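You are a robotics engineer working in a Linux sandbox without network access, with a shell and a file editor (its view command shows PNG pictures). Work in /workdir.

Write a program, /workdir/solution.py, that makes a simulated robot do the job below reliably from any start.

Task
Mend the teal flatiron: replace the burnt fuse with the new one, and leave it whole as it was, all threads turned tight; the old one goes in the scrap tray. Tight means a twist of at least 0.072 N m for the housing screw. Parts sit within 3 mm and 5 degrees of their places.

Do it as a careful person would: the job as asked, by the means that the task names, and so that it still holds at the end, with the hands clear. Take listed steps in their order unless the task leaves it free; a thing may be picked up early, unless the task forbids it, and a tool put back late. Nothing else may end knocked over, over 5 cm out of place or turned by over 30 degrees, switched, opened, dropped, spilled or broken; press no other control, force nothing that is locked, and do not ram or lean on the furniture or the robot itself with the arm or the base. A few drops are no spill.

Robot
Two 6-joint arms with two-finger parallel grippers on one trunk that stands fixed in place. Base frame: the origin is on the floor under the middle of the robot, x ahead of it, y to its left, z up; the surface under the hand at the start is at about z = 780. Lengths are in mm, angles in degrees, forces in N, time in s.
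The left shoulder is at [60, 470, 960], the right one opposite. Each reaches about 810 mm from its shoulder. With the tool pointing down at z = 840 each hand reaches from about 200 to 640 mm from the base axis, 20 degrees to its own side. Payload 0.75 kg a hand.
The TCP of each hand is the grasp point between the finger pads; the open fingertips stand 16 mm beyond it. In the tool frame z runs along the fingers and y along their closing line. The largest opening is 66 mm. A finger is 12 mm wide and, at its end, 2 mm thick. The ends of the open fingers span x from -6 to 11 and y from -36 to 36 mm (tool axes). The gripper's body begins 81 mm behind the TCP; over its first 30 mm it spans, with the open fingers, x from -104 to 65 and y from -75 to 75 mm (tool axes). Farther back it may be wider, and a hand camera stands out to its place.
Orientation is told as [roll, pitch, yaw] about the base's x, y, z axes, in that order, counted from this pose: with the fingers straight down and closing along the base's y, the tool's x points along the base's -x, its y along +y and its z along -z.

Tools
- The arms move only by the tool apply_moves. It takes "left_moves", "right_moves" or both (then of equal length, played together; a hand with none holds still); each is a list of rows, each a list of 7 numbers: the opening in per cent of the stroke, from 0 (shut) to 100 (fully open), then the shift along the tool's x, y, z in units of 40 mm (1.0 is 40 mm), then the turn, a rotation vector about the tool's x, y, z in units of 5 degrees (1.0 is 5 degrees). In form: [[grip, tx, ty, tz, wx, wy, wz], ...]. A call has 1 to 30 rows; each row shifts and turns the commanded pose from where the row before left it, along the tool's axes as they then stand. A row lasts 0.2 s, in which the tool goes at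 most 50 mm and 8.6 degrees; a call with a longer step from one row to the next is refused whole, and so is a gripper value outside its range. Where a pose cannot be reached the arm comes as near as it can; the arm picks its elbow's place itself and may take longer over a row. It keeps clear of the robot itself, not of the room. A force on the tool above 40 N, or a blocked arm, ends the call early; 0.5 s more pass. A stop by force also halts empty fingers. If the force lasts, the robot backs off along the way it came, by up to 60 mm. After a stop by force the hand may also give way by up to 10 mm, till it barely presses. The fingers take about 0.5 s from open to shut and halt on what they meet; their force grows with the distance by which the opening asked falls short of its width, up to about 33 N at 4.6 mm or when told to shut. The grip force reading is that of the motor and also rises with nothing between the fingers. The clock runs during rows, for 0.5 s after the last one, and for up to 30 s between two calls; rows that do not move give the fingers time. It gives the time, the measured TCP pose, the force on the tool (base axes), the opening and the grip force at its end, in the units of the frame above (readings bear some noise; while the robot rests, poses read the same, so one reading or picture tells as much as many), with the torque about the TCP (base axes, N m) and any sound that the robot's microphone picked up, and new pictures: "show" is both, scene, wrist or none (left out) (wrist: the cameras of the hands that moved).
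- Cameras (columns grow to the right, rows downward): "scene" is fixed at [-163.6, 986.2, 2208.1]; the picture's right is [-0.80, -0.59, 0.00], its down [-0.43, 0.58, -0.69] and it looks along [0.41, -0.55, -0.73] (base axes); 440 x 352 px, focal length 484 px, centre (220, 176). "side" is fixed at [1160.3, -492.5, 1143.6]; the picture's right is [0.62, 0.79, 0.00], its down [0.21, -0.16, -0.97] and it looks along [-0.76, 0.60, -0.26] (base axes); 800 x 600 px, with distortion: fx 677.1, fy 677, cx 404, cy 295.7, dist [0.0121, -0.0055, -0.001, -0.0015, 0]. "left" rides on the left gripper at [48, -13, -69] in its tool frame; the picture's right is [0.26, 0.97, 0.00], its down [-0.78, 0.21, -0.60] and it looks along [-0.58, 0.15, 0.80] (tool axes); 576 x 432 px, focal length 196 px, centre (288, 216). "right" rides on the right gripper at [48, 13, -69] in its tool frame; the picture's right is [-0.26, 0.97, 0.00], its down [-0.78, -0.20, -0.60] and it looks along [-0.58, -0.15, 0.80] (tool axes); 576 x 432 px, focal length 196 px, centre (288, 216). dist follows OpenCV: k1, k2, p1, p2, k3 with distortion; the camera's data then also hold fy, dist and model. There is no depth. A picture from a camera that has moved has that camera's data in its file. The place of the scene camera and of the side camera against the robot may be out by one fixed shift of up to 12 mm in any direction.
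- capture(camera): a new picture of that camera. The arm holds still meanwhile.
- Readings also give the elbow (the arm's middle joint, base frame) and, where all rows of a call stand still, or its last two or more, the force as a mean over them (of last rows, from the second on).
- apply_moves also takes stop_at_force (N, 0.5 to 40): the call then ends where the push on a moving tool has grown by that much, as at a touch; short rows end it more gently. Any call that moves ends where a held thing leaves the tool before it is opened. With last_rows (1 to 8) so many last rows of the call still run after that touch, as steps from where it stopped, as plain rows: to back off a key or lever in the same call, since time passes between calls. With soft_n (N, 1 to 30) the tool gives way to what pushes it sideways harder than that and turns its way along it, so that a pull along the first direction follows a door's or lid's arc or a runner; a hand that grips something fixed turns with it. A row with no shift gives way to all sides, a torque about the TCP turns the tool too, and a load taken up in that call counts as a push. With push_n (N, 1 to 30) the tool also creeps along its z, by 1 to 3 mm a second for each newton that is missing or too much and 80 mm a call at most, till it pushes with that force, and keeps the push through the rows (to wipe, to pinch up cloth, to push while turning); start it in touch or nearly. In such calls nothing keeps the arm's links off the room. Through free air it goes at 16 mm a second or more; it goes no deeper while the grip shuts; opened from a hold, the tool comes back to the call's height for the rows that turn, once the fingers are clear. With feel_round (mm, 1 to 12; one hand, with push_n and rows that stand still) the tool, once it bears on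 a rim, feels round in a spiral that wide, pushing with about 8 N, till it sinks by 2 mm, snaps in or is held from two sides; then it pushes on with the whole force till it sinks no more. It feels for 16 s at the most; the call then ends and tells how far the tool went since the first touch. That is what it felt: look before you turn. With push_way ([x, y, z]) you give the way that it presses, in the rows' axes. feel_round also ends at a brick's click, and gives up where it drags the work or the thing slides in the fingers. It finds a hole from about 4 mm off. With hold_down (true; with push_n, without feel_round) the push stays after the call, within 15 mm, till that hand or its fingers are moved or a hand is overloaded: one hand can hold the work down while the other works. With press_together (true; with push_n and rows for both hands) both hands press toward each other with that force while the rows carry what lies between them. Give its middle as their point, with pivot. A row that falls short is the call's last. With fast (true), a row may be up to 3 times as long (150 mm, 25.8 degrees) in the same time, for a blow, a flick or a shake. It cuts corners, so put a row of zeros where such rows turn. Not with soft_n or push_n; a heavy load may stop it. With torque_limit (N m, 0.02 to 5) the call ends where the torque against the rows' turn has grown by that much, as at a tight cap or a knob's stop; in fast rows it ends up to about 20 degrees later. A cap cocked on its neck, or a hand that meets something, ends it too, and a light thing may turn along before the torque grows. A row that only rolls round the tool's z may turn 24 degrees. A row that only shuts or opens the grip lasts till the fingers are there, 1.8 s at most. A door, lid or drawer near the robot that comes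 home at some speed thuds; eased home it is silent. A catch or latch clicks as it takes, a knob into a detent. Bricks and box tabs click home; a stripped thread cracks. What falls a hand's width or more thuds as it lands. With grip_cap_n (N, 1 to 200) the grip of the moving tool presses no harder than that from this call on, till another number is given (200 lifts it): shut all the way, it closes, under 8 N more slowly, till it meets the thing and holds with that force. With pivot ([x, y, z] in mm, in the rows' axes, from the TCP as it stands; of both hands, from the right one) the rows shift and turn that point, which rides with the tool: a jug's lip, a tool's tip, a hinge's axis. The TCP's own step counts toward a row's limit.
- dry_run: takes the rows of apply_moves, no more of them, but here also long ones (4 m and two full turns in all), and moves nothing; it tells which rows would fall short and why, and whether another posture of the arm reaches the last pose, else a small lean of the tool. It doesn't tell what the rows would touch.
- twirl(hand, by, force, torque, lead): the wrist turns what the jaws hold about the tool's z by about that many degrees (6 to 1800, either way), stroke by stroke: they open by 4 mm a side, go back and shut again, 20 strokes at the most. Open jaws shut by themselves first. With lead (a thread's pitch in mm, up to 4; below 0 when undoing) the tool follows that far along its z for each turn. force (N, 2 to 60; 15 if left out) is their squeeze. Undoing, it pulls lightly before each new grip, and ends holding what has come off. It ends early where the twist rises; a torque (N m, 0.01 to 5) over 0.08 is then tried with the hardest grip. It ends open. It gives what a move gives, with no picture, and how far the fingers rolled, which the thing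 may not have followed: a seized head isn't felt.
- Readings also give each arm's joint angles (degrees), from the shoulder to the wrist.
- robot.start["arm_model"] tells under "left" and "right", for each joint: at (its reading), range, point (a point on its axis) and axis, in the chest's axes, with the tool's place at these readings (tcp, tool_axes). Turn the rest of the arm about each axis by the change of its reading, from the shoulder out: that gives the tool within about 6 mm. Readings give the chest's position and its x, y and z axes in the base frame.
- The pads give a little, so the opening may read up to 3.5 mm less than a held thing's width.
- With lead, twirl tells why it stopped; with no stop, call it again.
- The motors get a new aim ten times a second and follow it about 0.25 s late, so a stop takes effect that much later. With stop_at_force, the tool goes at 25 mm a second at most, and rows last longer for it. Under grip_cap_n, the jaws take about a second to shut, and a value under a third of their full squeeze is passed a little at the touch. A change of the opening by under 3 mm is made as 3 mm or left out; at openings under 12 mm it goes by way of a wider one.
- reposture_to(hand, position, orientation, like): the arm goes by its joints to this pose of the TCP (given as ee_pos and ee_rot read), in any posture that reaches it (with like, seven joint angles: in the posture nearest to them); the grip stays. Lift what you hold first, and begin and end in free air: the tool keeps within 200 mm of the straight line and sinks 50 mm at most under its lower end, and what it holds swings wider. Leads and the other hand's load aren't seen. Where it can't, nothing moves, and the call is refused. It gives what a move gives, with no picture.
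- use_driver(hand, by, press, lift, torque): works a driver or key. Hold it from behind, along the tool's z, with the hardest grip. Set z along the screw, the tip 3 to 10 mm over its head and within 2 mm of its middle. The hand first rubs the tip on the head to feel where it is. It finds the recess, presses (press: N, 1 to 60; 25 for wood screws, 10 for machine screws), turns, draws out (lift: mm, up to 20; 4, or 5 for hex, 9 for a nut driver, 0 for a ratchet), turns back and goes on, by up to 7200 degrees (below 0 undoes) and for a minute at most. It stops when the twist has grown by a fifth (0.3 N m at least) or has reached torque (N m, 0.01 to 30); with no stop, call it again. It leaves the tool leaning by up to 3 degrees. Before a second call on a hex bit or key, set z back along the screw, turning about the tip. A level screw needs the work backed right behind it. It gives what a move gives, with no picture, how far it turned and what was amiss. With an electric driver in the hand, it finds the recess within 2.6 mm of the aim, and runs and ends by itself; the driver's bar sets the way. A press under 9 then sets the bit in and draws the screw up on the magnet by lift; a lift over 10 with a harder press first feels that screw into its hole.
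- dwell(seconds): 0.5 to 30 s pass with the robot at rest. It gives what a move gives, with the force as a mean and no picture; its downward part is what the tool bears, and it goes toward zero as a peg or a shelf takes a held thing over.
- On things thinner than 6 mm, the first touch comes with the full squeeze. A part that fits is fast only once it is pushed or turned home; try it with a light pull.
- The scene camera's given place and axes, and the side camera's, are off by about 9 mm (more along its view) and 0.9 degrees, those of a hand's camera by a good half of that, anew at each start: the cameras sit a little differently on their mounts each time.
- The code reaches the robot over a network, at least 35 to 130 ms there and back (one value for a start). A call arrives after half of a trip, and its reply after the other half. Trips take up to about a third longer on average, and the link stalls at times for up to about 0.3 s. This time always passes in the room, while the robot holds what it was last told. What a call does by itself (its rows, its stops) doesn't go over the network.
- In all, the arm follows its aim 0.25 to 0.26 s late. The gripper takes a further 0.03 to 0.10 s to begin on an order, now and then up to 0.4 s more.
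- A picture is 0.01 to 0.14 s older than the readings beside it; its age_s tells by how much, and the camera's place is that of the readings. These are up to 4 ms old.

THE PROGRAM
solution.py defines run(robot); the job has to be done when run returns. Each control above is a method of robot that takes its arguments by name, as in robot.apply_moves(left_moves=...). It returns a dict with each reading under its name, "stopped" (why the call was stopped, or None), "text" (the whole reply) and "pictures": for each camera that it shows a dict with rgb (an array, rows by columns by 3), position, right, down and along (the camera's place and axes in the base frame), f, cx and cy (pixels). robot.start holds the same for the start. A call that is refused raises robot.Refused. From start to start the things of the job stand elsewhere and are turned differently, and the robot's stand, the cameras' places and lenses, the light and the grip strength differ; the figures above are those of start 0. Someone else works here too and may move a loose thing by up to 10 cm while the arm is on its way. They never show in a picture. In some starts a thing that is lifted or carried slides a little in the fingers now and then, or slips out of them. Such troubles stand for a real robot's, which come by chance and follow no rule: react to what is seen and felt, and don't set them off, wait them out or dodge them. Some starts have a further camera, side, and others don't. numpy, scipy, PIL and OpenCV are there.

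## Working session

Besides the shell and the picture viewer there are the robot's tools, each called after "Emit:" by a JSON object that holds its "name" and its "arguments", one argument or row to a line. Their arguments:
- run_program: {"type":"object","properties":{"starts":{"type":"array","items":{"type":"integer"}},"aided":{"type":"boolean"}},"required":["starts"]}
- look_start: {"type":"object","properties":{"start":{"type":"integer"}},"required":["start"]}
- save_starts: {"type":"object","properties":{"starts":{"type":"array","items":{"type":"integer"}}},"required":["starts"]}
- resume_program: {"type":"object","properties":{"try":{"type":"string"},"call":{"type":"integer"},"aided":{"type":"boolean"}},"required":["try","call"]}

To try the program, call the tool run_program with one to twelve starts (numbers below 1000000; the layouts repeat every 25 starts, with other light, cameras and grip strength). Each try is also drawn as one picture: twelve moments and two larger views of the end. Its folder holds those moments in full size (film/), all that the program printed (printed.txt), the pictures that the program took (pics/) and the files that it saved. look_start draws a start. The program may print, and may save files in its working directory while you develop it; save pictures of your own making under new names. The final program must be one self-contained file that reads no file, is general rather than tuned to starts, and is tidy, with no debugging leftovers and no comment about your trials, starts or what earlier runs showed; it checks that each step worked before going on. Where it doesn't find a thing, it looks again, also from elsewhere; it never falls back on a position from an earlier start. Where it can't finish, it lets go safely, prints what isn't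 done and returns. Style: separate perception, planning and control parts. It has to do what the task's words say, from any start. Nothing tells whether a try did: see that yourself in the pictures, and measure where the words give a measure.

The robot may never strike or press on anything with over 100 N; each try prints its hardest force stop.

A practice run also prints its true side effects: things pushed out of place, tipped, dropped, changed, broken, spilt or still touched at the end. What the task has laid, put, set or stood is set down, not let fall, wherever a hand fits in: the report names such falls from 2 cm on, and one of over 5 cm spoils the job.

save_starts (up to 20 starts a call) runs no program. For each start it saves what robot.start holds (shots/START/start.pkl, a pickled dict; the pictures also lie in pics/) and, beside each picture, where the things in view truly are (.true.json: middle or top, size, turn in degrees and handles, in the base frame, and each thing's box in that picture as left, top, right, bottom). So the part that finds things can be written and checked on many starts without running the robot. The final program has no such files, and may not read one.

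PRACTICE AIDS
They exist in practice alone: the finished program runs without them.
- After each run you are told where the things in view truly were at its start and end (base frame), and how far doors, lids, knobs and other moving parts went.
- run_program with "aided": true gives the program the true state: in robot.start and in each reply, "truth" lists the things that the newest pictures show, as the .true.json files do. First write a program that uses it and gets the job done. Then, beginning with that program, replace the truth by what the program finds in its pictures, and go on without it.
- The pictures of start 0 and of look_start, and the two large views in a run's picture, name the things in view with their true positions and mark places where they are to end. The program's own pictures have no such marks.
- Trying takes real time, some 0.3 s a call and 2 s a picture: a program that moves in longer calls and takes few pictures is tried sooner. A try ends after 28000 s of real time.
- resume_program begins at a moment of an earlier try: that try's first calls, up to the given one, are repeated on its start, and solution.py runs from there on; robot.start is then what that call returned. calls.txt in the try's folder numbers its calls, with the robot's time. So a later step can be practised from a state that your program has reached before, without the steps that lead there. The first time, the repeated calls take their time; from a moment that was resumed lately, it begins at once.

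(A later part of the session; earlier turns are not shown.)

```bash
cd /workdir; for d in runs/063_*; do echo "--- ${d##*start}"; grep -e '\*\*' -e '== cycle' -e RESULT -e SEATED -e '== end' -e '!!.*left the' -e '== put the housing' -e '== turn the' -e NOCYCLE $d/log.txt | cut -c1-130 | awk '{$2=""; print}' | sed 's/Mishap//; s/== //' | uniq | tr '\n' ';' | cut -c1-1500; echo; done
```

```text
--- 175
1089.1  !! [] stopped in row 6 (left hand): the held thing left the tool; the commanded pose is now the measured one F [ 0.;1091.6  **  the tank slipped from the fingers;1202.7  !! [] stopped in row 8 (left hand): the held thing left the tool; the commanded pose is now the measured one F [ 0.;1205.1  **  the skirt slipped from the fingers;1536.9  put the housing on wall 2120;1695.5  SEATED [None, (857, 35)];1809.0  RESULT nose (857, 35) -> (857, 77);1809.0  NOCYCLE [None, (857, 77)];1809.0  turn the nose screw tight wall 2592;1892.0  **  the fingers do not get the nose screw;1892.0  turn the nose screw tight wall 2723;1957.4  **  the fingers do not get the nose screw;1957.4  turn the nose screw tight wall 2795;2032.3  **  the fingers do not get the nose screw;2032.3  turn the nose screw tight wall 2891;2100.7  **  the fingers do not get the nose screw;2100.7  turn the nose screw tight wall 2980;2171.6  **  the fingers do not get the nose screw;2171.6  turn the nose screw tight wall 3101;2239.5  **  the fingers do not get the nose screw;2239.5  turn the nose screw tight wall 3229;2310.0  **  the fingers do not get the nose screw;2310.0  turn the nose screw tight wall 3332;2384.6  **  the fingers do not get the nose screw;2384.6  ** Stuck the fingers do not get the nose screw;2390.4  end wall 3425;

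--- 176
1289.0  put the housing on wall 1746;1445.7  SEATED [None, (855, 0)];1445.7  NOCYCLE [None, (855, 0)];1445.7  turn the nose screw tight wall 2007;1652.2  !! [] stopped in row 7 (left hand): the held thing left the tool; the commanded pose is now the measured one F [-0.9;1840.7  **  the nose screw has not gone tight;1840.7  turn the nose screw tight wall 2722;2002.6  !! [] stopped in row 24 (left hand): the held thing left the tool; the commanded pose is now the measured one F [-1.;2238.9  **  the nose screw has not gone tight;2238.9  turn the nose screw tight wall 3483;2409.0  turn the rear screw tight wall 3756;2583.7  !! [] stopped in row 24 (right hand): the held thing left the tool; the commanded pose is now the measured one F [-0;2626.0  !! [] stopped in row 5 (right hand): the held thing left the tool; the commanded pose is now the measured one F [-1.;2918.4  end wall 4465;

--- 177
1445.6  put the housing on wall 1911;1682.1  SEATED [None, (855, 0)];1682.1  NOCYCLE [None, (855, 0)];1682.1  turn the nose screw tight wall 2336;2197.6  **  the nose screw has not gone tight;2197.6  turn the nose screw tight wall 3341;2260.8  !! [] stopped in row 24 (left hand): the held thing left the tool; the commanded pose is now the measured one F [-1.;2432.4  turn the rear screw tight wall 3696;2633.2  !! [] stopped in row 24 (right hand): the held thing left the tool; the commanded pose is now the measured one F [0.;2957.7  end wall 4408;

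--- 178
1300.7  put the housing on wall 1788;1452.0  SEATED [None, (855, 0)];1452.0  NOCYCLE [None, (855, 0)];1452.0  turn the nose screw tight wall 2002;1635.2  !! [] stopped in row 24 (left hand): the held thing left the tool; the commanded pose is now the measured one F [-1.;1667.6  !! [] stopped in row 24 (left hand): the held thing left the tool; the commanded pose is now the measured one F [-0.;1827.7  turn the rear screw tight wall 2712;1939.6  !! [] stopped in row 24 (right hand): the held thing left the tool; the commanded pose is now the measured one F [ 0;1993.1  !! [] stopped in row 24 (right hand): the held thing left the tool; the commanded pose is now the measured one F [0.;2029.9  !! [] stopped in row 24 (right hand): the held thing left the tool; the commanded pose is now the measured one F [0.;2441.7  **  the heel rest is not where it had been;2533.8  **  the heel rest is not where it had been;2623.3  **  the heel rest is not where it had been;2716.7  **  the heel rest is not where it had been;2806.9  **  the heel rest is not where it had been;2894.3  **  the heel rest is not where it had been;2980.9  **  the heel rest is not where it had been;3067.8  **  the heel rest is not where it had been;3067.8  ** Stuck the heel rest is not where it had been;3073.7  end wall 4280;

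--- 180
1274.6  put the housing on wall 1796;1432.9  SEATED [None, (855, 0)];1432.9  NOCYCLE [None, (855, 0)];1432.9  turn the nose screw tight wall 2055;1809.2  turn the rear screw tight wall 2763;2030.5  !! [] stopped in row 8 (right hand): the held thing left the tool; the commanded pose is now the measured one F [-1.;2282.2  end wall 3553;

--- 183
647.9  !! [] stopped in row 4 (right hand): the held thing left the tool; the commanded pose is now the measured one F [-1.3;680.7  !! [] stopped in row 21 (right hand): the held thing left the tool; the commanded pose is now the measured one F [-2;705.2  !! [] stopped in row 8 (right hand): the held thing left the tool; the commanded pose is now the measured one F [ 0.;708.5  **  the fingers do not get the rear screw;802.8  !! [] stopped in row 7 (right hand): the held thing left the tool; the commanded pose is now the measured one F [ 0.;840.4  !! [] stopped in row 24 (right hand): the held thing left the tool; the commanded pose is now the measured one F [-1;1025.0  !! [] stopped in row 24 (right hand): the held thing left the tool; the commanded pose is now the measured one F [-1;1301.1  !! [] stopped in row 24 (right hand): the held thing left the tool; the commanded pose is now the measured one F [-2;1396.2  !! [] stopped in row 9 (left hand): the held thing left the tool; the commanded pose is now the measured one F [ 4.;1398.7  **  the housing slipped from the fingers;1739.3  !! [] stopped in row 2 (left hand): the held thing left the tool; the commanded pose is now the measured one F [ 1.;1822.1  **  the fingers do not get the nose screw;1863.1  **  the fingers do not get the nose screw;1892.9  **  the fingers do not get the nose screw;1957.7  **  the fingers do not get the nose screw;2020.2  **  the fingers do not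 get the nose screw;2077.6  **  the fingers do not ge

--- 185
1336.0  put the housing on wall 1803;1472.7  SEATED [None, (855, 0)];1472.7  NOCYCLE [None, (855, 0)];1472.7  turn the nose screw tight wall 2035;1622.9  !! [] stopped in row 24 (left hand): the held thing left the tool; the commanded pose is now the measured one F [-0.;1659.2  !! [] stopped in row 15 (left hand): the held thing left the tool; the commanded pose is now the measured one F [ 1.;1823.8  !! [] stopped in row 24 (left hand): the held thing left the tool; the commanded pose is now the measured one F [ 0.;1895.3  !! [] stopped in row 24 (left hand): the held thing left the tool; the commanded pose is now the measured one F [-1.;2090.4  **  the nose screw has not gone tight;2090.4  turn the nose screw tight wall 3068;2326.1  **  the nose screw has not gone tight;2326.1  turn the nose screw tight wall 3553;2567.4  !! [] stopped in row 24 (left hand): the held thing left the tool; the commanded pose is now the measured one F [ 0.;2710.8  **  the nose screw has not gone tight;2710.8  turn the nose screw tight wall 4090;2861.0  !! [] stopped in row 24 (left hand): the held thing left the tool; the commanded pose is now the measured one F [-1.;3089.6  **  the nose screw has not gone tight;3089.6  turn the nose screw tight wall 4628;3163.2  !! [] stopped in row 24 (left hand): the held thing left the tool; the commanded pose is now the measured one F [0.;3306.9  **  the nose screw has not gone tight;3306.9  turn the nose screw tight wall 4934;3523.4  **  the nose screw has

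--- 187
618.9  **  the fingers do not get the nose screw;813.9  !! [] stopped in row 24 (right hand): the held thing left the tool; the commanded pose is now the measured one F [-2;1426.5  put the housing on wall 1958;1602.9  SEATED [None, (855, 0)];1602.9  NOCYCLE [None, (855, 0)];1602.9  turn the nose screw tight wall 2299;1788.4  !! [] stopped in row 23 (left hand): the held thing left the tool; the commanded pose is now the measured one F [ 2.;1819.8  !! [] stopped in row 6 (left hand): the held thing left the tool; the commanded pose is now the measured one F [ 0.1;1869.2  !! [] stopped in row 14 (left hand): the held thing left the tool; the commanded pose is now the measured one F [-0.;2026.0  **  the nose screw has not gone tight;2026.0  turn the nose screw tight wall 3087;2175.7  !! [] stopped in row 24 (left hand): the held thing left the tool; the commanded pose is now the measured one F [ 0.;2380.7  **  the nose screw has not gone tight;2380.7  turn the nose screw tight wall 3723;2482.3  !! [] stopped in row 24 (left hand): the held thing left the tool; the commanded pose is now the measured one F [-1.;2710.1  **  the nose screw has not gone tight;2710.1  turn the nose screw tight wall 4255;2827.5  !! [] stopped in row 24 (left hand): the held thing left the tool; the commanded pose is now the measured one F [-1.;3079.7  **  the nose screw has not gone tight;3079.7  turn the nose screw tight wall 4764;3147.3  !! [] stopped in row 24 (left hand): the held thing left the to

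--- 191
557.1  **  the fingers do not get the nose screw;1322.0  put the housing on wall 1875;1439.2  SEATED [None, (855, 0)];1439.2  NOCYCLE [None, (855, 0)];1439.2  turn the nose screw tight wall 2039;1589.9  !! [] stopped in row 24 (left hand): the held thing left the tool; the commanded pose is now the measured one F [ 1.;1621.4  !! [] stopped in row 14 (left hand): the held thing left the tool; the commanded pose is now the measured one F [ 0.;1923.0  **  the nose screw has not gone tight;1923.0  turn the nose screw tight wall 2941;2029.2  !! [] stopped in row 24 (left hand): the held thing left the tool; the commanded pose is now the measured one F [-2.;2192.9  !! [] stopped in row 24 (left hand): the held thing left the tool; the commanded pose is now the measured one F [0.;2254.7  !! [] stopped in row 24 (left hand): the held thing left the tool; the commanded pose is now the measured one F [-1.;2322.6  **  the nose screw has not gone tight;2322.6  turn the nose screw tight wall 3715;2389.6  !! [] stopped in row 23 (left hand): the held thing left the tool; the commanded pose is now the measured one F [-0.;2667.2  turn the rear screw tight wall 4229;2949.5  !! [] stopped in row 15 (right hand): the held thing left the tool; the commanded pose is now the measured one F [-1;3203.8  end wall 4936;

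--- 192
641.5  !! [] stopped in row 5 (right hand): the held thing left the tool; the commanded pose is now the measured one F [-0.;678.0  !! [] stopped in row 15 (right hand): the held thing left the tool; the commanded pose is now the measured one F [ 1;695.4  **  the fingers do not get the rear screw;771.2  !! [] stopped in row 23 (right hand): the held thing left the tool; the commanded pose is now the measured one F [-2;799.7  !! [] stopped in row 24 (right hand): the held thing left the tool; the commanded pose is now the measured one F [ 0;834.7  !! [] stopped in row 8 (right hand): the held thing left the tool; the commanded pose is now the measured one F [0.;1147.9  ** Caught the housing does not come free;1591.0  **  the new fuse is not where it had been;1954.0  put the housing on wall 2760;2084.0  SEATED [(855, 0), (855, 0)];2084.0  cycle watch wall 2996;2414.1  SEATED [(855, 0), (856, 50)];2522.0  !! [] stopped in row 2 (left hand): the held thing left the tool; the commanded pose is now the measured one F [-1.;2540.6  RESULT nose (856, 50) -> None;2540.6  turn the nose screw tight wall 3859;2571.1  **  the fingers do not get the nose screw;2571.1  turn the nose screw tight wall 3886;2639.2  **  the fingers do not get the nose screw;2639.2  turn the nose screw tight wall 3956;2711.2  **  the fingers do not get the nose screw;2711.2  turn the nose screw tight wall 4024;2788.3  **  the fingers do not get the nose screw;2788.3  turn the nose screw tight wall 4101;2860.6  ** 

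--- 197
595.0  !! [] stopped in row 16 (right hand): the held thing left the tool; the commanded pose is now the measured one F [-4;665.6  **  the fingers do not get the rear screw;757.2  !! [] stopped in row 4 (right hand): the held thing left the tool; the commanded pose is now the measured one F [-0.3;784.4  !! [] stopped in row 7 (right hand): the held thing left the tool; the commanded pose is now the measured one F [-0.;795.4  !! [] stopped in row 15 (right hand): the held thing left the tool; the commanded pose is now the measured one F [0.;818.8  !! [] stopped in row 24 (right hand): the held thing left the tool; the commanded pose is now the measured one F [1.;838.4  **  the fingers do not get the rear screw;899.4  **  the fingers do not get round the rear screw;976.9  **  the fingers do not get round the rear screw;1422.9  !! [] stopped in row 24 (right hand): the held thing left the tool; the commanded pose is now the measured one F [0.;2126.8  put the housing on wall 3388;2253.8  SEATED [(855, 0), (855, 0)];2253.8  turn the nose screw tight wall 3579;2380.1  !! [] stopped in row 24 (left hand): the held thing left the tool; the commanded pose is now the measured one F [-1.;2427.1  !! [] stopped in row 8 (left hand): the held thing left the tool; the commanded pose is now the measured one F [-0.2;2615.1  turn the rear screw tight wall 4150;2794.4  !! [] stopped in row 24 (right hand): the held thing left the tool; the commanded pose is now the measured one F [-2;2910.1  !!

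--- 198
581.3  !! [] stopped in row 24 (left hand): the held thing left the tool; the commanded pose is now the measured one F [-1.;608.6  **  the fingers do not get the nose screw;1267.7  put the housing on wall 1787;1414.3  SEATED [None, (855, 0)];1414.3  NOCYCLE [None, (855, 0)];1414.3  turn the nose screw tight wall 2019;1581.1  !! [] stopped in row 13 (left hand): the held thing left the tool; the commanded pose is now the measured one F [-0.;1618.5  !! [] stopped in row 14 (left hand): the held thing left the tool; the commanded pose is now the measured one F [ 0.;1769.5  **  the nose screw has not gone tight;1769.5  turn the nose screw tight wall 2638;1929.5  **  the nose screw has not gone tight;1929.5  turn the nose screw tight wall 2960;2054.7  !! [] stopped in row 24 (left hand): the held thing left the tool; the commanded pose is now the measured one F [ 0.;2185.6  turn the rear screw tight wall 3493;2313.7  !! [] stopped in row 24 (right hand): the held thing left the tool; the commanded pose is now the measured one F [1.;2350.9  !! [] stopped in row 24 (right hand): the held thing left the tool; the commanded pose is now the measured one F [-0;2390.7  !! [] stopped in row 24 (right hand): the held thing left the tool; the commanded pose is now the measured one F [ 1;2422.6  !! [] stopped in row 24 (right hand): the held thing left the tool; the commanded pose is now the measured one F [0.;2574.2  **  the rear screw has not gone tight;2574.2  turn the rear screw tight wa
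```

```bash
cd /workdir && for d in runs/063_*; do echo "--- ${d##*start}"; grep -e CURE $d/log.txt | awk '{$2=""; print}' | sed 's/CURE//;s/leaning//;s/tilt//' | tr '\n' ';' | cut -c1-1300; echo; done
```

```text
--- 175
1754.7   nose  [5.9 1.1]  (857, 35) -> (856, 37);1804.2   nose  [5.3 3.2]  (856, 37) -> (857, 77);

--- 176

--- 177
2492.5   rear  [-4.9 -5.2]  (856, 64) -> (855, 0);

--- 178

--- 180

--- 183
1484.8   rear  [ 6.5 -0.7]  (857, 36) -> (855, 24);1513.3   rear  [-4.6 0.5]  (855, 24) -> (855, 30);1548.3   rear  [-2.5 4.4]  (855, 30) -> (855, 24);1573.1   rear  [1.7 4.1]  (855, 24) -> (855, 0);1678.0   nose  [-5.5 -5.5]  (856, 63) -> (856, 67);1717.3   nose  [-2.8 -8.2]  (856, 67) -> (857, 65);1753.3   nose  [ 2.6 -8.5]  (857, 65) -> (856, 66);1786.3   nose  [-0.4 -8.5]  (856, 66) -> (857, 83);

--- 185

--- 187
653.1   nose  [ 2.9 -1.6]  (855, 18) -> (855, 0);

--- 191
599.0   nose  [4.7 6.8]  (857, 67) -> (855, 0);

--- 192
2471.2   nose  [-4.6 -5.2]  (856, 50) -> (856, 26);2500.6   nose  [-2.2 5. ]  (856, 26) -> (857, 77);2536.3   nose  [-4.9 2.9]  (857, 77) -> None;

--- 197

--- 198
```

```bash
cd /workdir && awk '$1>=1472 && $1<=2091' runs/063_start185/log.txt | grep -e resists -e stands_out -e turn_screw -e VIEW -e head -e '\*\*' -e ready | cut -c1-170 | awk '{$2=""; print}' | sed 's/stance([^)]*)//; s/soleplate[^|]*|//' | tail -75
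```

```text
1538.4  VIEW 92 left screw [354, 114, 854] y137.0 t0| needle [354, 87, 843] y111.0 t0
1538.4  head [-0.1 0.2] in tool [-0.1 -0. 13.1]
1540.8  <ready [347.2 115.1 867.3] e[-0.2 -0.6 0. 0. -0. -0.1] F[ 0.3 -0.1 4.4] tz 0.044 gap 14.1
1580.7  VIEW 93 left screw [354, 114, 853] y-105.0 t0| soleplate [356, 19, 822] y91.0 t0
1580.7  head [1.1 0.2] in tool [-0.2 0.9 14.2]
1583.1  <ready [347.6 115.2 867.3] e[-0.1 -0.7 -0.1 -0.1 0.1 0.1] F[-3. 2.9 3.7] tz 0.056 gap 14.1
1624.0  VIEW 94 left screw [353, 115, 851] y133.0 t0| needle [354, 88, 843] y96.0 t0| soleplate [355, 20, 822] y91.0 t0
1624.0  head [ 0.5 -0.1] in tool [-4.9 1.6 15.3]
1631.3  <ready [347. 117.5 867.3] e[-0.1 0.4 -0.2 -0.3 0.1 -0. ] F[-2.5 3. 3.5] tz -0.000 gap 13.3
1660.0  VIEW 95 left screw [352, 115, 851] y88.0 t0| needle [352, 88, 843] y97.0 t0| soleplate [355, 20, 822] y92.0 t0
1660.0  head [ 0.8 -0.4] in tool [-1. 4.5 18.3]
1666.3  <ready [346.5 116.5 867.1] e[ 0.7 -0.7 -0.4 0.1 0. 0. ] F[-3. 4.1 6.7] tz -0.030 gap 13.7
1675.6  VIEW 96 left screw [353, 115, 850] y-8.0 t0| needle [353, 88, 843] y97.0 t0| soleplate [355, 20, 822] y91.0 t0
1675.6  head [-0.4 0.2] in tool [-2.2 -0.2 15. ]
1681.0  <ready [347.4 117.3 867.2] e[ 1.1 -0.4 -0.3 0. -0.1 0. ] F[0.7 1.1 4. ] tz -0.008 gap 12.9
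1705.1  VIEW 97 left screw [354, 115, 850] y-17.0 t0| needle [355, 88, 843] y96.0 t0| soleplate [356, 20, 822] y91.0 t0
1705.1  head [-0.1 -0.1] in tool [ 0.1 -0.2 16.8]
1713.3  <ready [348.4 118.4 866.8] e[-0.1 -0.4 -0.5 0.3 0.5 -0.4] F[-2.1 2.5 3.1] tz -0.006 gap 13.3
1725.7  <resists (1,) False turned -0.54
1725.7  >turn_screw  -1.00
1743.8  VIEW 98 left screw [356, 116, 850] y-23.0 t0| needle [356, 89, 843] y96.0 t0| soleplate [356, 20, 822] y90.0 t0
1743.8  head [-0.4 0.2] in tool [ 0.8 -0.7 16.8]
1747.8  <ready [349.8 119. 866.8] e[ 0.2 -0.8 -0.7 0.2 0.4 0.3] F[-2.6 2.5 4.2] tz -0.001 gap 13.3
1767.0  <resists (1,) False turned -1.18
1767.0  >turn_screw  -1.70
1777.5  VIEW 99 left screw [355, 116, 850] y-24.0 t0
1777.5  head [-0.1 0.2] in tool [-1.9 -0.3 16.2]
1781.9  <ready [350. 119.5 867.2] e[ 0.9 1. -0.1 -0. 0.1 -0. ] F[-1.9 2.2 4.9] tz -0.006 gap 13.7
1791.7  VIEW 100 left screw [357, 116, 850] y-25.0 t0| needle [357, 89, 843] y96.0 t0| soleplate [357, 21, 822] y90.0 t0
1791.7  head [-0.1 -0.1] in tool [ 1.5 -0.3 16.7]
1795.4  <ready [351.1 119.7 866.5] e[ 0.5 -0.3 -0.8 0. -0. 0. ] F[-2.8 3. 3.9] tz -0.008 gap 13.3
1813.6  <resists (1,) False turned -1.82
1813.6  >turn_screw  -2.40
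1824.8  VIEW 101 left screw [357, 116, 850] y-26.0 t0| soleplate [357, 20, 822] y90.0 t0
1824.8  head [-0.1 -0.1] in tool [-1.7 -1.4 16.9]
1833.2  <ready [352.3 117.7 867.4] e[ 1.5 -0.7 0.1 0. -0.1 -0.2] F[-2.2 3. 3.5] tz 0.018 gap 13.7
1841.9  VIEW 102 left
1841.9  head [-0.1 0.2] in tool [-0. 0.2 15.9]
1851.7  VIEW 103 left
1851.7  head [-0.1 0.2] in tool [-1.4 -0.2 16.3]
1859.7  <ready [350.8 118.6 866.7] e[-0.1 -1.1 -0.6 -0.3 -0.1 -0.2] F[-0.3 1. 3.9] tz 0.047 gap 13.7
1877.6  <resists (1,) False turned -2.46
1877.6  >turn_screw  -3.10
1896.1  VIEW 104 left screw [357, 115, 850] y-27.0 t0| needle [357, 88, 843] y96.0 t0| soleplate [357, 19, 822] y90.0 t0
1896.1  head [-0.4 0.2] in tool [-2.5 -2.7 17.2]
1904.5  <ready [351.7 116.2 867.1] e[ 0.8 -1.3 -0.1 0.2 0.2 -0. ] F[0.4 0.1 3.9] tz -0.032 gap 13.7
1914.2  VIEW 105 left screw [357, 115, 850] y-28.0 t0
1914.2  head [-0.1 0.2] in tool [-0.6 -0. 15.7]
1923.7  VIEW 106 left screw [357, 114, 850] y-28.0 t0| needle [357, 87, 843] y97.0 t0
1923.7  head [-0.4 -0.1] in tool [-1. 0.1 16.3]
1932.7  <ready [351. 117.8 866.6] e[ 0.1 -0.2 -0.6 -0.1 -0.6 -0.1] F[-0.7 1.7 3.7] tz -0.018 gap 13.3
1950.0  <resists (1,) True turned -3.41
1950.0  >turn_screw  -4.31
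1956.1  <ready [351.3 117.8 866.5] e[ 0.4 -0.2 -0.7 -0.3 -0.3 0.2] F[-2.3 4.8 5.1] tz -0.011 gap 13.3
1963.9  VIEW 107 left screw [358, 114, 850] y-32.0 t0| needle [358, 87, 843] y97.0 t0| soleplate [357, 18, 822] y89.0 t0
1963.9  head [-0.1 0.2] in tool [-0.8 -1.3 14.7]
1981.7  <ready [353.5 118.3 866.7] e[ 1.4 0.5 -0.5 -0.3 -0.2 0.2] F[-2. 3.9 5.5] tz 0.000 gap 13.7
1989.6  VIEW 108 left screw [358, 114, 850] y-33.0 t1| needle [358, 87, 843] y96.0 t0
1989.6  head [-0.1 -0.1] in tool [-1.9 0.6 14.4]
1998.0  <ready [353.9 116.9 866.7] e[ 1.6 -0.6 -0.6 0.2 0.1 -0.1] F[-3.4 4.9 5.3] tz -0.008 gap 13.7
2006.3  VIEW 109 left screw [358, 114, 850] y-34.0 t0
2006.3  head [-0.1 0.2] in tool [-1.9 0.2 14.2]
2011.5  <ready [352.1 118.5 866.6] e[-0.2 0.8 -0.7 0.3 0.3 0.2] F[-2.8 3.6 7.7] tz 0.061 gap 13.7
2019.4  VIEW 110 left screw [358, 114, 850] y-35.0 t0| needle [358, 87, 843] y95.0 t0
2019.4  head [-0.4 -0.1] in tool [-1.4 0.2 14.4]
2025.7  <ready [352.9 117.8 866.6] e[ 1.1 0.2 -0.8 0.2 -0.1 0.5] F[-0.4 2.9 6.6] tz -0.003 gap 13.3
2033.9  VIEW 111 left
2033.9  head [-0.4 0.2] in tool [-0.7 -0.8 14.6]
2039.2  <ready [353.4 117.3 866.7] e[ 1.4 -0.6 -0.7 -0.5 -0.4 0.1] F[-1.8 3.1 5.5] tz 0.041 gap 13.3
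2047.5  VIEW 112 left
2047.5  head [-0.1 -0.1] in tool [-3.2 -0.3 14. ]
2063.1  <ready [352. 117.4 866.6] e[-0.4 -0.2 -0.7 0.1 0.1 -0. ] F[-1.1 2.1 3.5] tz 0.000 gap 13.7
2080.6  <resists (1,) False turned -4.43
2088.2  <stands_out (4.5,) False turned -4.43
2090.4  ** Mishap the nose screw has not gone tight
```

```bash
cd /workdir && cat dev/turns.py | head -30; diff <(sed -n '/def turn_screw/,/^def spiral/p' bak/05/f_job.py) <(sed -n '/def turn_screw/,/^def spiral/p' src/f_job.py); diff <(sed -n '/def roll/,$p' bak/05/e_arm.py) <(sed -n '/def roll/,$p' src/e_arm.py) | head -80
```

```text
"""true screw angle over a run: turns.py run"""
import sys,pickle,glob,re,numpy as np
for run in sys.argv[1:]:
    d='/workdir/runs/'+run; D=pickle.load(open(d+'/views.pkl','rb'))[1]; L=open(d+'/log.txt').read().splitlines()
    fing={}; acc={'rear':0,'nose':0}; end=None
    for l in L:
        m=re.search(r'>stand_over (\w+)',l)
        if m: end=m.group(1)
        m=re.search(r'<strokes \[(\d+),([-\d.]+),',l)
        if m: acc[end]-=int(m.group(1))*float(m.group(2))
        m=re.search(r'VIEW (\d+)',l)
        if m: fing[int(m.group(1))]=dict(acc)
    for end,sgn in(('rear',-1),('nose',1)):
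        tot=0; last=0; lf=0; out=[]
        for k,v in enumerate(D):
            sp=[t for t in v['truth'] if t['name']=='black skirt' or t['name']=='grey soleplate']
            if sp: ref=sp[0]
            for t in v['truth']:
                if t['name']=='housing screw' and (t['centre'][1]-ref['centre'][1])*sgn>0 and k in fing:
                    a=t['yaw']-ref['yaw']; e=(fing[k][end]-lf)*.8; step=e+(a-last-e+180)%360-180
                    if abs(step)>3 or e: out.append('%d:%.0f/%.0f z%d'%(k,tot+step,fing[k][end],t['centre'][2]))
                    tot+=step; last=a; lf=fing[k][end]
        print(run,end,' '.join(out))
77c77
<         self.turn_screw(stance, self.out[end] - 0.45, hard=True)
---
>         self.turn_screw(stance, self.out[end] - 0.9, hard=True)
4c4
<     def sink(self, target, beyond=0.0, step=3.0, bearing=5.0, free=None, focus=(0, 0, 0)):
---
>     def sink(self, target, beyond=0.0, step=3.0, bearing=5.0, free=None, focus=(0, 0, 0), up=UP):
16c16
<             stopped = self.nudge(raised(target, max(height - step, -beyond)), focus=focus)
---
>             stopped = self.nudge(shifted(target, up / up[2] * max(height - step, -beyond)), focus=focus)
24a25,35
> 
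>     @contextlib.contextmanager
>     def pinching(self, force):
>         """Keeps the fingers shut with a small force meanwhile."""
>         opening, self.opening = self.opening, 0.0
>         self.play([], 10, grip_cap_n=force)
>         try:
>             yield
>         finally:
>             self.grip(opening, 4)
>             self.play([], 1, grip_cap_n=200)
```

```bash
cd /workdir; ls; ls src dev | head -120; wc -l src/*
```

```text
__pycache__
bak
data
dev
mock
pics
runs
shots
solution.py
src
start0
v
dev:
allplans.sh
an2.py
an3.py
an4.py
an5.py
an6.py
an7.py
an8.py
b_cand.py
build.sh
cal5.py
chart.py
e1.py
e10.py
e11.py
e12.py
e13.py
e14.py
e15.py
e16.py
e17.py
e18.py
e19.py
e2.py
e20.py
e21.py
e22.py
e23.py
e24.py
e25.py
e26.py
e27.py
e28.py
e29.py
e3.py
e30.py
e31.py
e32.py
e33.py
e34.py
e35.py
e36.py
e37.py
e38.py
e39.py
e4.py
e40.py
e41.py
e42.py
e43.py
e44.py
e45.py
e46.py
e47.py
e48.py
e49.py
e5.py
e6.py
e7.py
e8.py
e9.py
ed.py
fitcal.py
fitdims.py
fitted.py
kin.py
last.sh
lg.sh
lib.py
mk.sh
mk2.sh
mock.py
mockx.sh
mont.py
old_control.py
plans.py
rect.py
rv.py
sfm.py
sl.sh
sl2.sh
stances.py
strk.py
sysid.py
t1.py
t2.py
t3.py
t4.py
t_gate.py
t_hd.py
t_hd2.py
t_hd3.py
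t_hd4.py
t_jit.py
t_mv.py
t_nh.py
t_ol.py
t_ol2.py
t_ol3.py
t_ol4.py
t_ol5.py
t_sh.py
t_sh2.py
t_sv.py
t_sv2.py
t_th.py
tmp.py
tr.py
trace.py
turns.py
vis.py
vt.py
x2.py
xlib.py

src:
a_geometry.py
b_calib.py
c_shapes.py
   127 src/a_geometry.py
    43 src/b_calib.py
   194 src/c_shapes.py
   519 src/c_vision.py
   497 src/d_plan.py
   252 src/e_arm.py
   811 src/f_job.py
  2443 total
```

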